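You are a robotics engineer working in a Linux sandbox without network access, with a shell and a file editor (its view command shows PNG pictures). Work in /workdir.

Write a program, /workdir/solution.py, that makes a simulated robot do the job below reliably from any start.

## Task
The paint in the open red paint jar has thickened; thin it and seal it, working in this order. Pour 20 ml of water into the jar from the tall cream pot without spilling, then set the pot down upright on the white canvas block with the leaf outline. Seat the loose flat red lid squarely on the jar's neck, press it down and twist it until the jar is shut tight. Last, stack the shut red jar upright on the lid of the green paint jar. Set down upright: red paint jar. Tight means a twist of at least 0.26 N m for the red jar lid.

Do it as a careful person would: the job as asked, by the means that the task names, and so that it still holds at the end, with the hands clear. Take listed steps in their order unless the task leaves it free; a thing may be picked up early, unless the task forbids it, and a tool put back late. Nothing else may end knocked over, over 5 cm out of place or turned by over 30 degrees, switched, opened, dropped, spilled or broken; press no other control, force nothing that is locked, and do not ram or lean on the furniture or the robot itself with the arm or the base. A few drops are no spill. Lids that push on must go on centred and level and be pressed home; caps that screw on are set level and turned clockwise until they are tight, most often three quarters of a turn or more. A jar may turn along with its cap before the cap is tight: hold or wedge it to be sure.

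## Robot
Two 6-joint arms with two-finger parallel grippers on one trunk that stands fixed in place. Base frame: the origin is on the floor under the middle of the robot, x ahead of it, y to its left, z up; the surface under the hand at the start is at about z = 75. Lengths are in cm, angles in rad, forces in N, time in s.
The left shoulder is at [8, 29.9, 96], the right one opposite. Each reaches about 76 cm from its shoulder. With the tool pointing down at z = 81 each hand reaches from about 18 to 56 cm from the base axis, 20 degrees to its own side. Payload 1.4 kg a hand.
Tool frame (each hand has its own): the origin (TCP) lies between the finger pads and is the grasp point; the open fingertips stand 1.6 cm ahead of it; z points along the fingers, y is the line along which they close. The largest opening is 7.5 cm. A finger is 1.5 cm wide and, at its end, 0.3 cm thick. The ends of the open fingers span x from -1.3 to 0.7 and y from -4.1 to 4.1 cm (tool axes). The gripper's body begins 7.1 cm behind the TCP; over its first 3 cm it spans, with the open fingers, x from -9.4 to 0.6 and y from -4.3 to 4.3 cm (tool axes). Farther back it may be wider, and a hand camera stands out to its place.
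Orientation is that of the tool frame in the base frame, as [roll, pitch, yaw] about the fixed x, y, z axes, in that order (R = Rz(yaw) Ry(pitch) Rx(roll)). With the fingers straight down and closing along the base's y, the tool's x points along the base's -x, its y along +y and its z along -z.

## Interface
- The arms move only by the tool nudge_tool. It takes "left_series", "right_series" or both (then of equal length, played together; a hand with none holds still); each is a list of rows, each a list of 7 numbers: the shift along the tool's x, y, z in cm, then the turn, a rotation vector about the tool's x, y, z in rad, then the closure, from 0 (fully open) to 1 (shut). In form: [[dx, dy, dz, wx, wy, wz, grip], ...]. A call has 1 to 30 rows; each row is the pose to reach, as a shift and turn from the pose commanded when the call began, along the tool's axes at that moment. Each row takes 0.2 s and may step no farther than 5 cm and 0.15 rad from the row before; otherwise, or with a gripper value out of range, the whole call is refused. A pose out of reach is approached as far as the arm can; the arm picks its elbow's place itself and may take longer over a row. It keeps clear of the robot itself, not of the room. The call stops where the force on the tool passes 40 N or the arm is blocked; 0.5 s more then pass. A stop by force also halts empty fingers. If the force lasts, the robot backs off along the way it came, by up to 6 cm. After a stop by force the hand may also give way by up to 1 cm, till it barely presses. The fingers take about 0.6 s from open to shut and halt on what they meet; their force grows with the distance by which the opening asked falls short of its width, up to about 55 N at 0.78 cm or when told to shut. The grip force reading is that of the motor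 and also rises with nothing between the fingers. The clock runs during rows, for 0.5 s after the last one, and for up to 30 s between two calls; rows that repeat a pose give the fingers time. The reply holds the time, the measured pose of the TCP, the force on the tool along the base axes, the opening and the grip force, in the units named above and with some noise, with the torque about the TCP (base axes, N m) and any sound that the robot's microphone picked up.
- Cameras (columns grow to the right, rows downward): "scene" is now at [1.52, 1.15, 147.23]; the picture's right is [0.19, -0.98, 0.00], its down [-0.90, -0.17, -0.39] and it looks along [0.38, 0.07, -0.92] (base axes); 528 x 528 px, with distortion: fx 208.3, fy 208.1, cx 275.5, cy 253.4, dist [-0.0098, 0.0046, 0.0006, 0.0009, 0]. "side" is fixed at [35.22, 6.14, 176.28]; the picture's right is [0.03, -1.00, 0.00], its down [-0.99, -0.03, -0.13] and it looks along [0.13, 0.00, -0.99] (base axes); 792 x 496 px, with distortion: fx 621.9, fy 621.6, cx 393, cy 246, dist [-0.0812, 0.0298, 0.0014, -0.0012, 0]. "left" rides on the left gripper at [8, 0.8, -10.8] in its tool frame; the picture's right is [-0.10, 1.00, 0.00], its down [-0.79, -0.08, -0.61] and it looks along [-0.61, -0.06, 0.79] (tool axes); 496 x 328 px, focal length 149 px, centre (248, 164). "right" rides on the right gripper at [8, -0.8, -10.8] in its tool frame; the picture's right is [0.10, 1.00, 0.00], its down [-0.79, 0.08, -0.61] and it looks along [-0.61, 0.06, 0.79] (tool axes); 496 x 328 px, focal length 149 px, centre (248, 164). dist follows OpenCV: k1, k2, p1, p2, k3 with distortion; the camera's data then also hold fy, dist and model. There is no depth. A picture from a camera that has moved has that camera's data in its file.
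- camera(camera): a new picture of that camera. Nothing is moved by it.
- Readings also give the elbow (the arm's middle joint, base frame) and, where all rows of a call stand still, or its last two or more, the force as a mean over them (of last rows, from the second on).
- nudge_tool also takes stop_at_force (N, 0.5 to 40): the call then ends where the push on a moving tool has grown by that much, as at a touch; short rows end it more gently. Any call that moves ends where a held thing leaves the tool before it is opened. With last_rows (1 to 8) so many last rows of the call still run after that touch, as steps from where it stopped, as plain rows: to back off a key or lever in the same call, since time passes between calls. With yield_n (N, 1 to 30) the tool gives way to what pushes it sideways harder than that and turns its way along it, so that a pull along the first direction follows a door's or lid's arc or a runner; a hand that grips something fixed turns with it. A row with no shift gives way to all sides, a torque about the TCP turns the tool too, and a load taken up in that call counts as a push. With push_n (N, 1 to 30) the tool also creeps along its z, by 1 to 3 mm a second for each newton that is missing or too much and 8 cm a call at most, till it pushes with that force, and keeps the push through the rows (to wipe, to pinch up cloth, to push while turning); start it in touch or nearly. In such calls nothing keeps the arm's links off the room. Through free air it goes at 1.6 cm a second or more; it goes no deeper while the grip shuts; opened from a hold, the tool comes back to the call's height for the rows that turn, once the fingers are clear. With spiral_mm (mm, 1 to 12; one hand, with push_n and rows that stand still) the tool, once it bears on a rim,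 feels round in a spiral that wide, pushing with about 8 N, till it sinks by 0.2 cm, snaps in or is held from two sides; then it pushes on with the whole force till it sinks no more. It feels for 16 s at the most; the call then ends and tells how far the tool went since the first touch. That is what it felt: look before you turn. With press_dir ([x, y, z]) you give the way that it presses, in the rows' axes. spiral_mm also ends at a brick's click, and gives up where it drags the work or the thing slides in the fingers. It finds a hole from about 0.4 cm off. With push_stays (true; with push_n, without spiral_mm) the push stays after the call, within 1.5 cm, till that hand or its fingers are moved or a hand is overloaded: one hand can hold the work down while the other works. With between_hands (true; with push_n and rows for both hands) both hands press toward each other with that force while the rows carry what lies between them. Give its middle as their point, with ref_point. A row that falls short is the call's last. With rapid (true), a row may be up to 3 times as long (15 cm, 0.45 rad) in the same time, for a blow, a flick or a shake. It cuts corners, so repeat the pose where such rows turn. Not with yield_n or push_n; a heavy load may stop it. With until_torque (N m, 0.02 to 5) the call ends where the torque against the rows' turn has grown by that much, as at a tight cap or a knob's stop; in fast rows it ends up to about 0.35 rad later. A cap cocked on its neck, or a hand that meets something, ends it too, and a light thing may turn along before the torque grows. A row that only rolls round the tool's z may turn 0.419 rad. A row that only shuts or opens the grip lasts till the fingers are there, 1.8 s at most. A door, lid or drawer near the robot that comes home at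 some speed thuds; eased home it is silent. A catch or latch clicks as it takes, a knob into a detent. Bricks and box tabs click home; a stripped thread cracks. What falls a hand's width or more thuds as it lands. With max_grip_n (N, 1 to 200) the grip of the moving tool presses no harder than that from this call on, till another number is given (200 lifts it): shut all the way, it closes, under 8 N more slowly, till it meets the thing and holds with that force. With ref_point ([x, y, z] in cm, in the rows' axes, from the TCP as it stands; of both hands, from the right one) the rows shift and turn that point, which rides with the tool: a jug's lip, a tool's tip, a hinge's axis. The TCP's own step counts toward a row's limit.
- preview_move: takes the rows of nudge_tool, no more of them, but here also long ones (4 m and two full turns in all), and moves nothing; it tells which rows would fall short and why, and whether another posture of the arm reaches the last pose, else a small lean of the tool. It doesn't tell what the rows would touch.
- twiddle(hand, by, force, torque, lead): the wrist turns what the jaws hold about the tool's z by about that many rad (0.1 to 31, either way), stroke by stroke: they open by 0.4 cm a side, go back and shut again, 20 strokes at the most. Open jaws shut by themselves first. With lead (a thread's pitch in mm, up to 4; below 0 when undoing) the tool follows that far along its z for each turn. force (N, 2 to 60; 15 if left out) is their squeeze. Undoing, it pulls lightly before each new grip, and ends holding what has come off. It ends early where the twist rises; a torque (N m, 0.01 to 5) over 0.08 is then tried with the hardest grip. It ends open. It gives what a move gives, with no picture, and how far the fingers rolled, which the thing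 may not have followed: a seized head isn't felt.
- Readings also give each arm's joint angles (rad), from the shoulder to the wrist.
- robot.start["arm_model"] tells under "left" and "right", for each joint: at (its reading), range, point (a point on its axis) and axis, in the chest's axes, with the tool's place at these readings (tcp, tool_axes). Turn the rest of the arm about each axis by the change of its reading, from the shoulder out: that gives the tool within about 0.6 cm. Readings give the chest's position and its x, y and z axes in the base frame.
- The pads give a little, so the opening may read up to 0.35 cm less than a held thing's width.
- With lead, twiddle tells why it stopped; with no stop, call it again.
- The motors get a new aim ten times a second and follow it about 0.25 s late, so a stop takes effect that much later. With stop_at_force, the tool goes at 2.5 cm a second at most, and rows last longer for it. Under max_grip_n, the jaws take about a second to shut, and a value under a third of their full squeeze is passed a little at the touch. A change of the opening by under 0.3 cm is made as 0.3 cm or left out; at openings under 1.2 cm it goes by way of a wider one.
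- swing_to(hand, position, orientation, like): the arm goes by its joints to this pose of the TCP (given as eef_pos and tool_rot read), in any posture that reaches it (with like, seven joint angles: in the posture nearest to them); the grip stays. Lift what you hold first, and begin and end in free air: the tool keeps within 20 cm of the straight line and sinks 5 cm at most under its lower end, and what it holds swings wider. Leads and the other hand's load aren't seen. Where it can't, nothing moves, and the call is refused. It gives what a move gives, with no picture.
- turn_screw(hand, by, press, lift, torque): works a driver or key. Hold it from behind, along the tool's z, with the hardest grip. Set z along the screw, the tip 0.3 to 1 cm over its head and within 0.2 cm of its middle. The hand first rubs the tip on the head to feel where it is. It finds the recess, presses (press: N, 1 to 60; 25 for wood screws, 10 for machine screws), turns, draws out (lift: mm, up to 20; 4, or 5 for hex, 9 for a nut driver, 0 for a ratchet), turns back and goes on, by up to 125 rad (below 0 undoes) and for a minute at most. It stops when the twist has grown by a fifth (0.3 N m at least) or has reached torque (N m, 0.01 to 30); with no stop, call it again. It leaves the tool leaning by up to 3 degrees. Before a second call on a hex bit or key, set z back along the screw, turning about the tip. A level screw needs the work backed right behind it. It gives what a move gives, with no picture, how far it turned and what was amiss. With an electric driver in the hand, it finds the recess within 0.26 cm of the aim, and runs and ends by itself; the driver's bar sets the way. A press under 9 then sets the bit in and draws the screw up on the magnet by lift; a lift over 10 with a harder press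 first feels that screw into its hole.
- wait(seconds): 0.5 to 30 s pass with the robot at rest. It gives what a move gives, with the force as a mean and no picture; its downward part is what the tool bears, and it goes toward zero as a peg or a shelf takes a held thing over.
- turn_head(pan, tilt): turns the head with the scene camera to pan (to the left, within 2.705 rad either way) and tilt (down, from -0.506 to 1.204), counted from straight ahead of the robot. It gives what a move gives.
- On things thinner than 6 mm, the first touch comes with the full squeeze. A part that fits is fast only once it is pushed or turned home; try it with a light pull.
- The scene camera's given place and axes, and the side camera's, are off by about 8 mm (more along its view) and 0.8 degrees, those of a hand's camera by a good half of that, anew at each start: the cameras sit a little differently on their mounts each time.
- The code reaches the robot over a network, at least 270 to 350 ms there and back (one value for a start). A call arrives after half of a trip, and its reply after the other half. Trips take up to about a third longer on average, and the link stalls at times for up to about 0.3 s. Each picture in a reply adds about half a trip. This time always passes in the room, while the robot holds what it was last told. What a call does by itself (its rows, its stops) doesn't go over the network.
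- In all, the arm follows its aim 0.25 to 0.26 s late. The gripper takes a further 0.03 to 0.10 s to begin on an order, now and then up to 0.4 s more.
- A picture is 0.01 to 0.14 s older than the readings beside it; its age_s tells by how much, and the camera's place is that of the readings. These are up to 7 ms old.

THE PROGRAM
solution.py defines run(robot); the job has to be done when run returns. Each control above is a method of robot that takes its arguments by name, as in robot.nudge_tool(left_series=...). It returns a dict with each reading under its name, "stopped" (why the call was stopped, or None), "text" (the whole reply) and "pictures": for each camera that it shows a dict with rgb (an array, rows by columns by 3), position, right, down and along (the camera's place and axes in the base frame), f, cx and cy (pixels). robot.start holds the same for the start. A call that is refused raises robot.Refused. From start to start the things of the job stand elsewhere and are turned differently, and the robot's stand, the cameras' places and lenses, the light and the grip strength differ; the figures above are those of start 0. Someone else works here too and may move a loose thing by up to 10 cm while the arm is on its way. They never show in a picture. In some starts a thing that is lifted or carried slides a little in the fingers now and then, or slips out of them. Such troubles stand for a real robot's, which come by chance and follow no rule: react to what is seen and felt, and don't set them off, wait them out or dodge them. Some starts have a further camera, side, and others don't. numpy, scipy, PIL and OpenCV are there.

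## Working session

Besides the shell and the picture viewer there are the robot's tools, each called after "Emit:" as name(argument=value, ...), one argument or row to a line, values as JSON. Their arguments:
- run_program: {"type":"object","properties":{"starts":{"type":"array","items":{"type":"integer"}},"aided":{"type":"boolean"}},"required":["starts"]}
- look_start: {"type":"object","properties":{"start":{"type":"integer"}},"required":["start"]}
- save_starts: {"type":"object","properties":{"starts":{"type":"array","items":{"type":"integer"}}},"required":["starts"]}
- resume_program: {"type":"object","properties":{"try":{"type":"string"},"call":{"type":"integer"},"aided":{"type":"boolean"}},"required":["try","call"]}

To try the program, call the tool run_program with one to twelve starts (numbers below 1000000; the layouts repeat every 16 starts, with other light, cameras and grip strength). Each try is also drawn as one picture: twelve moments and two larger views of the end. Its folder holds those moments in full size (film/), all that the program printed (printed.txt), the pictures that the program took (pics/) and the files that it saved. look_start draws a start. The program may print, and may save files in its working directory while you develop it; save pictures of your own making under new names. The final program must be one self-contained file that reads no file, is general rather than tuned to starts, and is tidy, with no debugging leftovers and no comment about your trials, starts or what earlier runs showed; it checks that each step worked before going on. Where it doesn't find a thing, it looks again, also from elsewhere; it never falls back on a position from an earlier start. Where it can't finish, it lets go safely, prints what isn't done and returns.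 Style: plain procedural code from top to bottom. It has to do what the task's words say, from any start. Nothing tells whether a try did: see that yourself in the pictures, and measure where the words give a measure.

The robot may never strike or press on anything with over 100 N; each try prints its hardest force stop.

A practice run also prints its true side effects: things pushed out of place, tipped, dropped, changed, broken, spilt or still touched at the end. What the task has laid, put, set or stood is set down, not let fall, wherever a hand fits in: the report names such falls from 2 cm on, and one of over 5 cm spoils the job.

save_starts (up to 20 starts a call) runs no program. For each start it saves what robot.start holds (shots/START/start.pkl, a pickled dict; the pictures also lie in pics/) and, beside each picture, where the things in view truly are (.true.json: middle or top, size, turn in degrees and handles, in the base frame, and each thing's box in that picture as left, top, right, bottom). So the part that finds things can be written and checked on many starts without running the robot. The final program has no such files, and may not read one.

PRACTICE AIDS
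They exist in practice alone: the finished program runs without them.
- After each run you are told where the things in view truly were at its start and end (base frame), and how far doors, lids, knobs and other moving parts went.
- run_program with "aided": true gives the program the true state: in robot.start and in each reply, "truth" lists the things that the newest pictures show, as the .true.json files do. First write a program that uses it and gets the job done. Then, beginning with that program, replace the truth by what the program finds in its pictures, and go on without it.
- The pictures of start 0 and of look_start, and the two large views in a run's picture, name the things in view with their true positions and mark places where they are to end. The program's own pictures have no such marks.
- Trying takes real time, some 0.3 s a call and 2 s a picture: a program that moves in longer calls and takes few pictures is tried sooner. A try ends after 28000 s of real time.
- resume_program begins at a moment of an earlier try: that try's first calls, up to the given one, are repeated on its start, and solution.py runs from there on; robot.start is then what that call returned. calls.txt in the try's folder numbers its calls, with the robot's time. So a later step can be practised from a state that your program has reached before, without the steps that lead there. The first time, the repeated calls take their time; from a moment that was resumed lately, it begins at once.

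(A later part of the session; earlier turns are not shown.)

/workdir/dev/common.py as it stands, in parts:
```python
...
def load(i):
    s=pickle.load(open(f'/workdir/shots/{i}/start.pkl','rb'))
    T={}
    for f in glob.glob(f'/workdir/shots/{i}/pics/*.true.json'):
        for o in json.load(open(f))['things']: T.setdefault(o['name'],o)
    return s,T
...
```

View /workdir/dev/m.png

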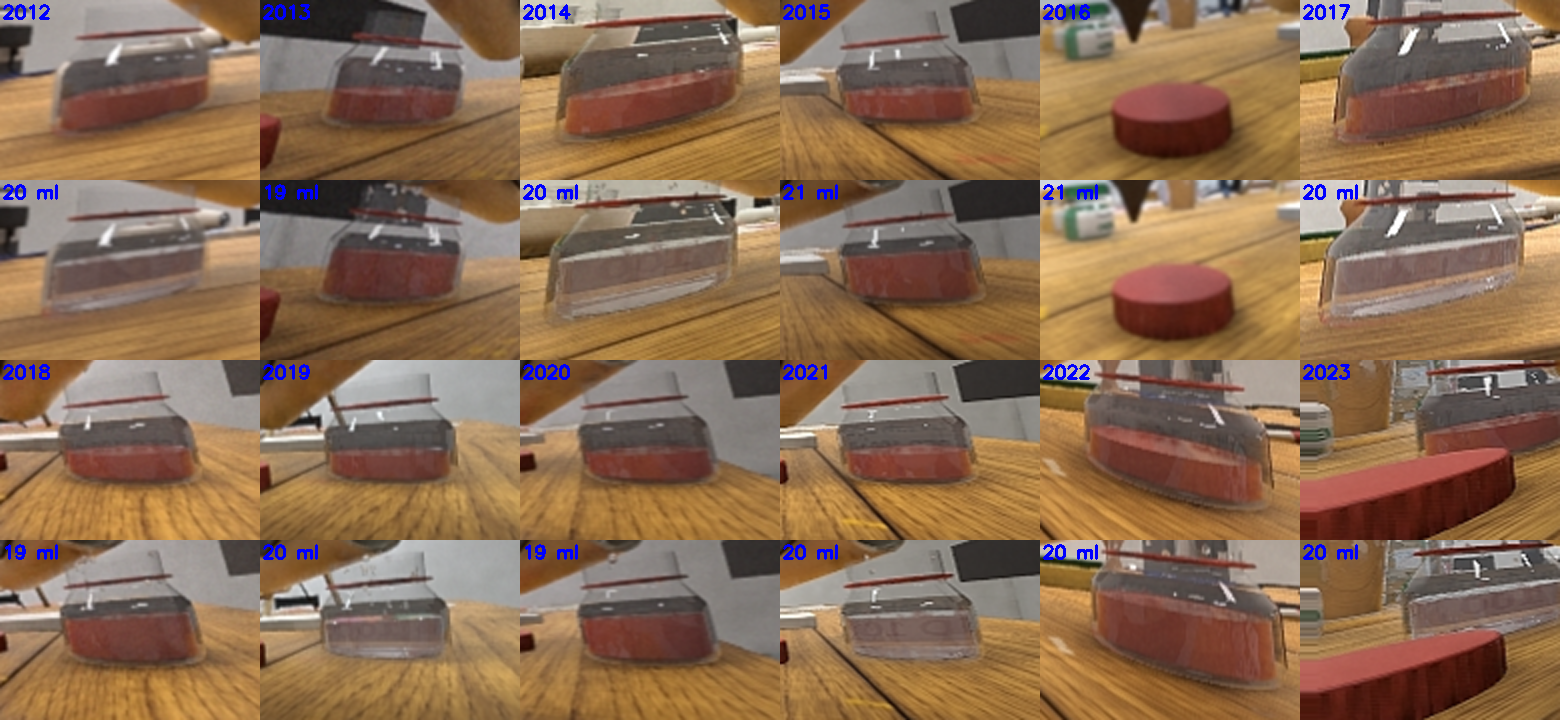

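View /workdir/dev/ends.png

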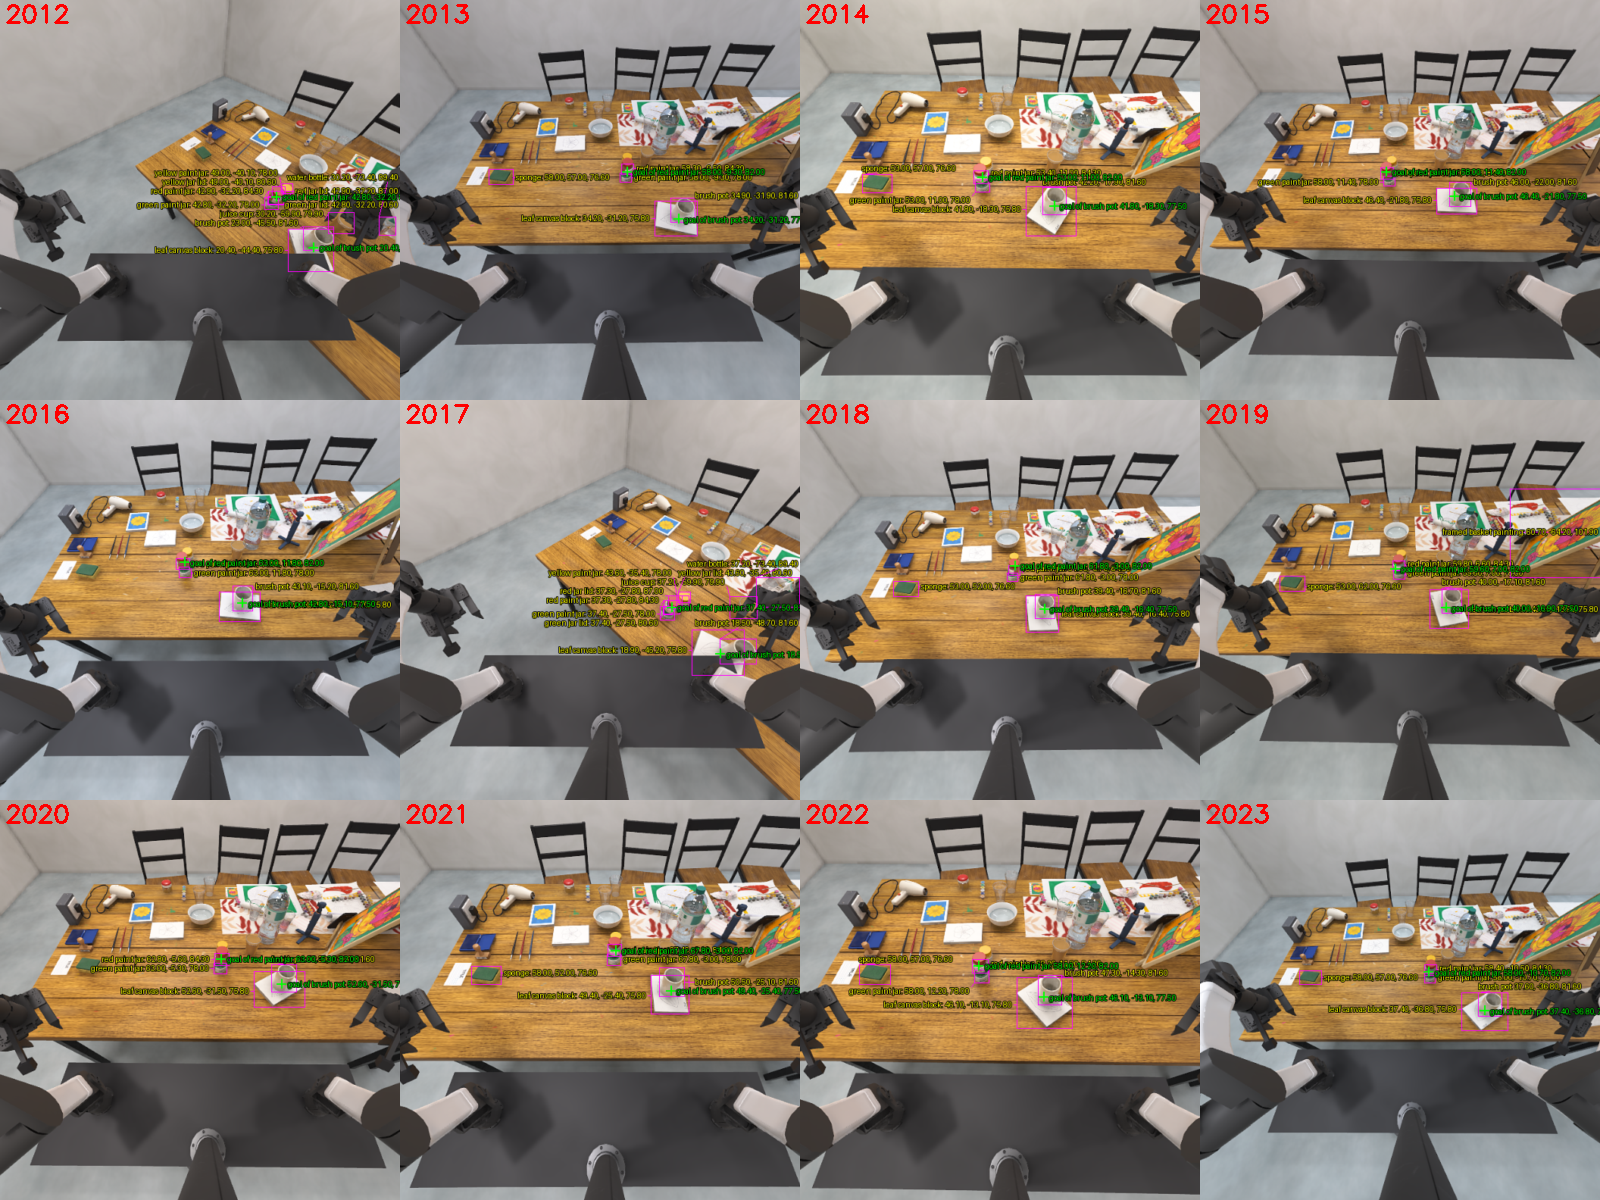

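```bash
cd /workdir/dev && python3 - <<'E'
import glob,json,cv2,numpy as np
d='../runs/090_start2016'; G={}
for f in sorted(glob.glob(d+'/pics/*_[lr]*.json')):
    G.setdefault((f.split('_')[-1],)+tuple(np.round(np.array(json.load(open(f))['position'])/2)),[]).append(f[:-4]+'png')
g=max(G.values(),key=len)
cv2.imwrite('m.png',np.hstack([cv2.resize(cv2.imread(f)[::-1,::-1],None,fx=1.5,fy=1.5,interpolation=cv2.INTER_CUBIC) for f in (g[1],g[-1])]))
E
grep -h "poured\|tight" ../runs/089_*/printed.txt ../runs/090_*/printed.txt | sort | uniq -c; ls /workdir
```

```text
      9 poured 19 ml
      9 poured 20 ml
      4 poured 21 ml
      1 poured 22 ml
      1 poured 23 ml
      1 the lid is tight: 0.60 N m read
      2 the lid is tight: 0.61 N m read
      1 the lid is tight: 0.66 N m read
      2 the lid is tight: 0.69 N m read
      2 the lid is tight: 0.70 N m read
      2 the lid is tight: 0.72 N m read
      1 the lid is tight: 0.73 N m read
      1 the lid is tight: 0.76 N m read
      2 the lid is tight: 0.77 N m read
      2 the lid is tight: 0.78 N m read
      1 the lid is tight: 0.79 N m read
      1 the lid is tight: 0.80 N m read
      1 the lid is tight: 0.81 N m read
      1 the lid is tight: 0.82 N m read
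      1 the lid is tight: 0.83 N m read
      2 the lid is tight: 0.85 N m read
      1 the lid is tight: 0.88 N m read
dev
pics
runs
shots
solution.py
start0
```

View /workdir/dev/m.png

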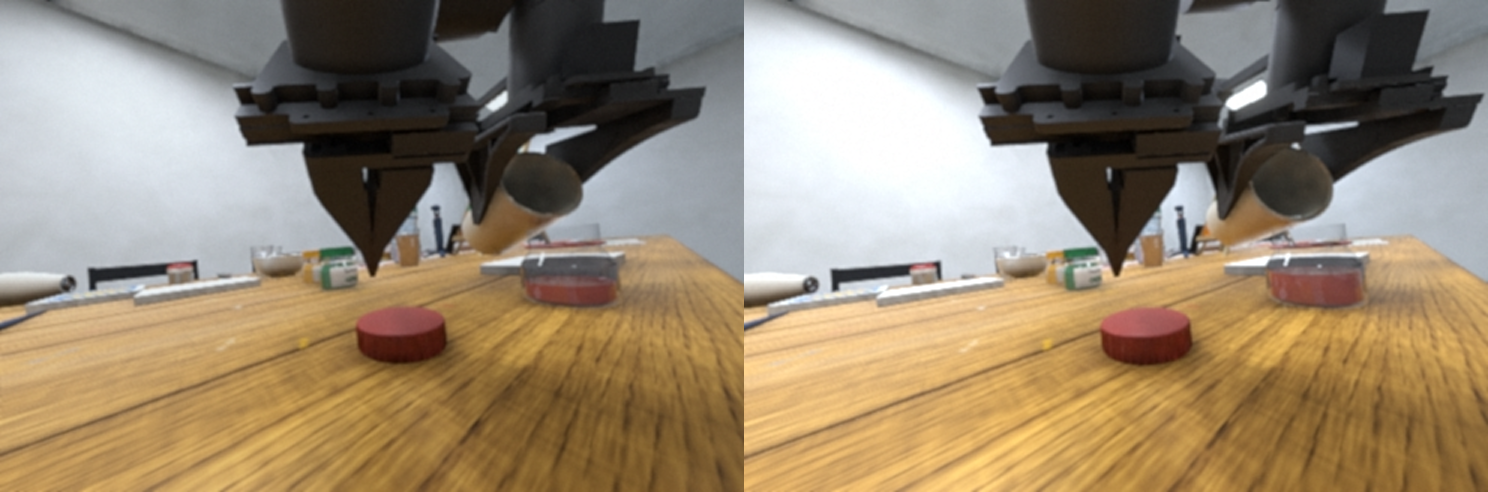

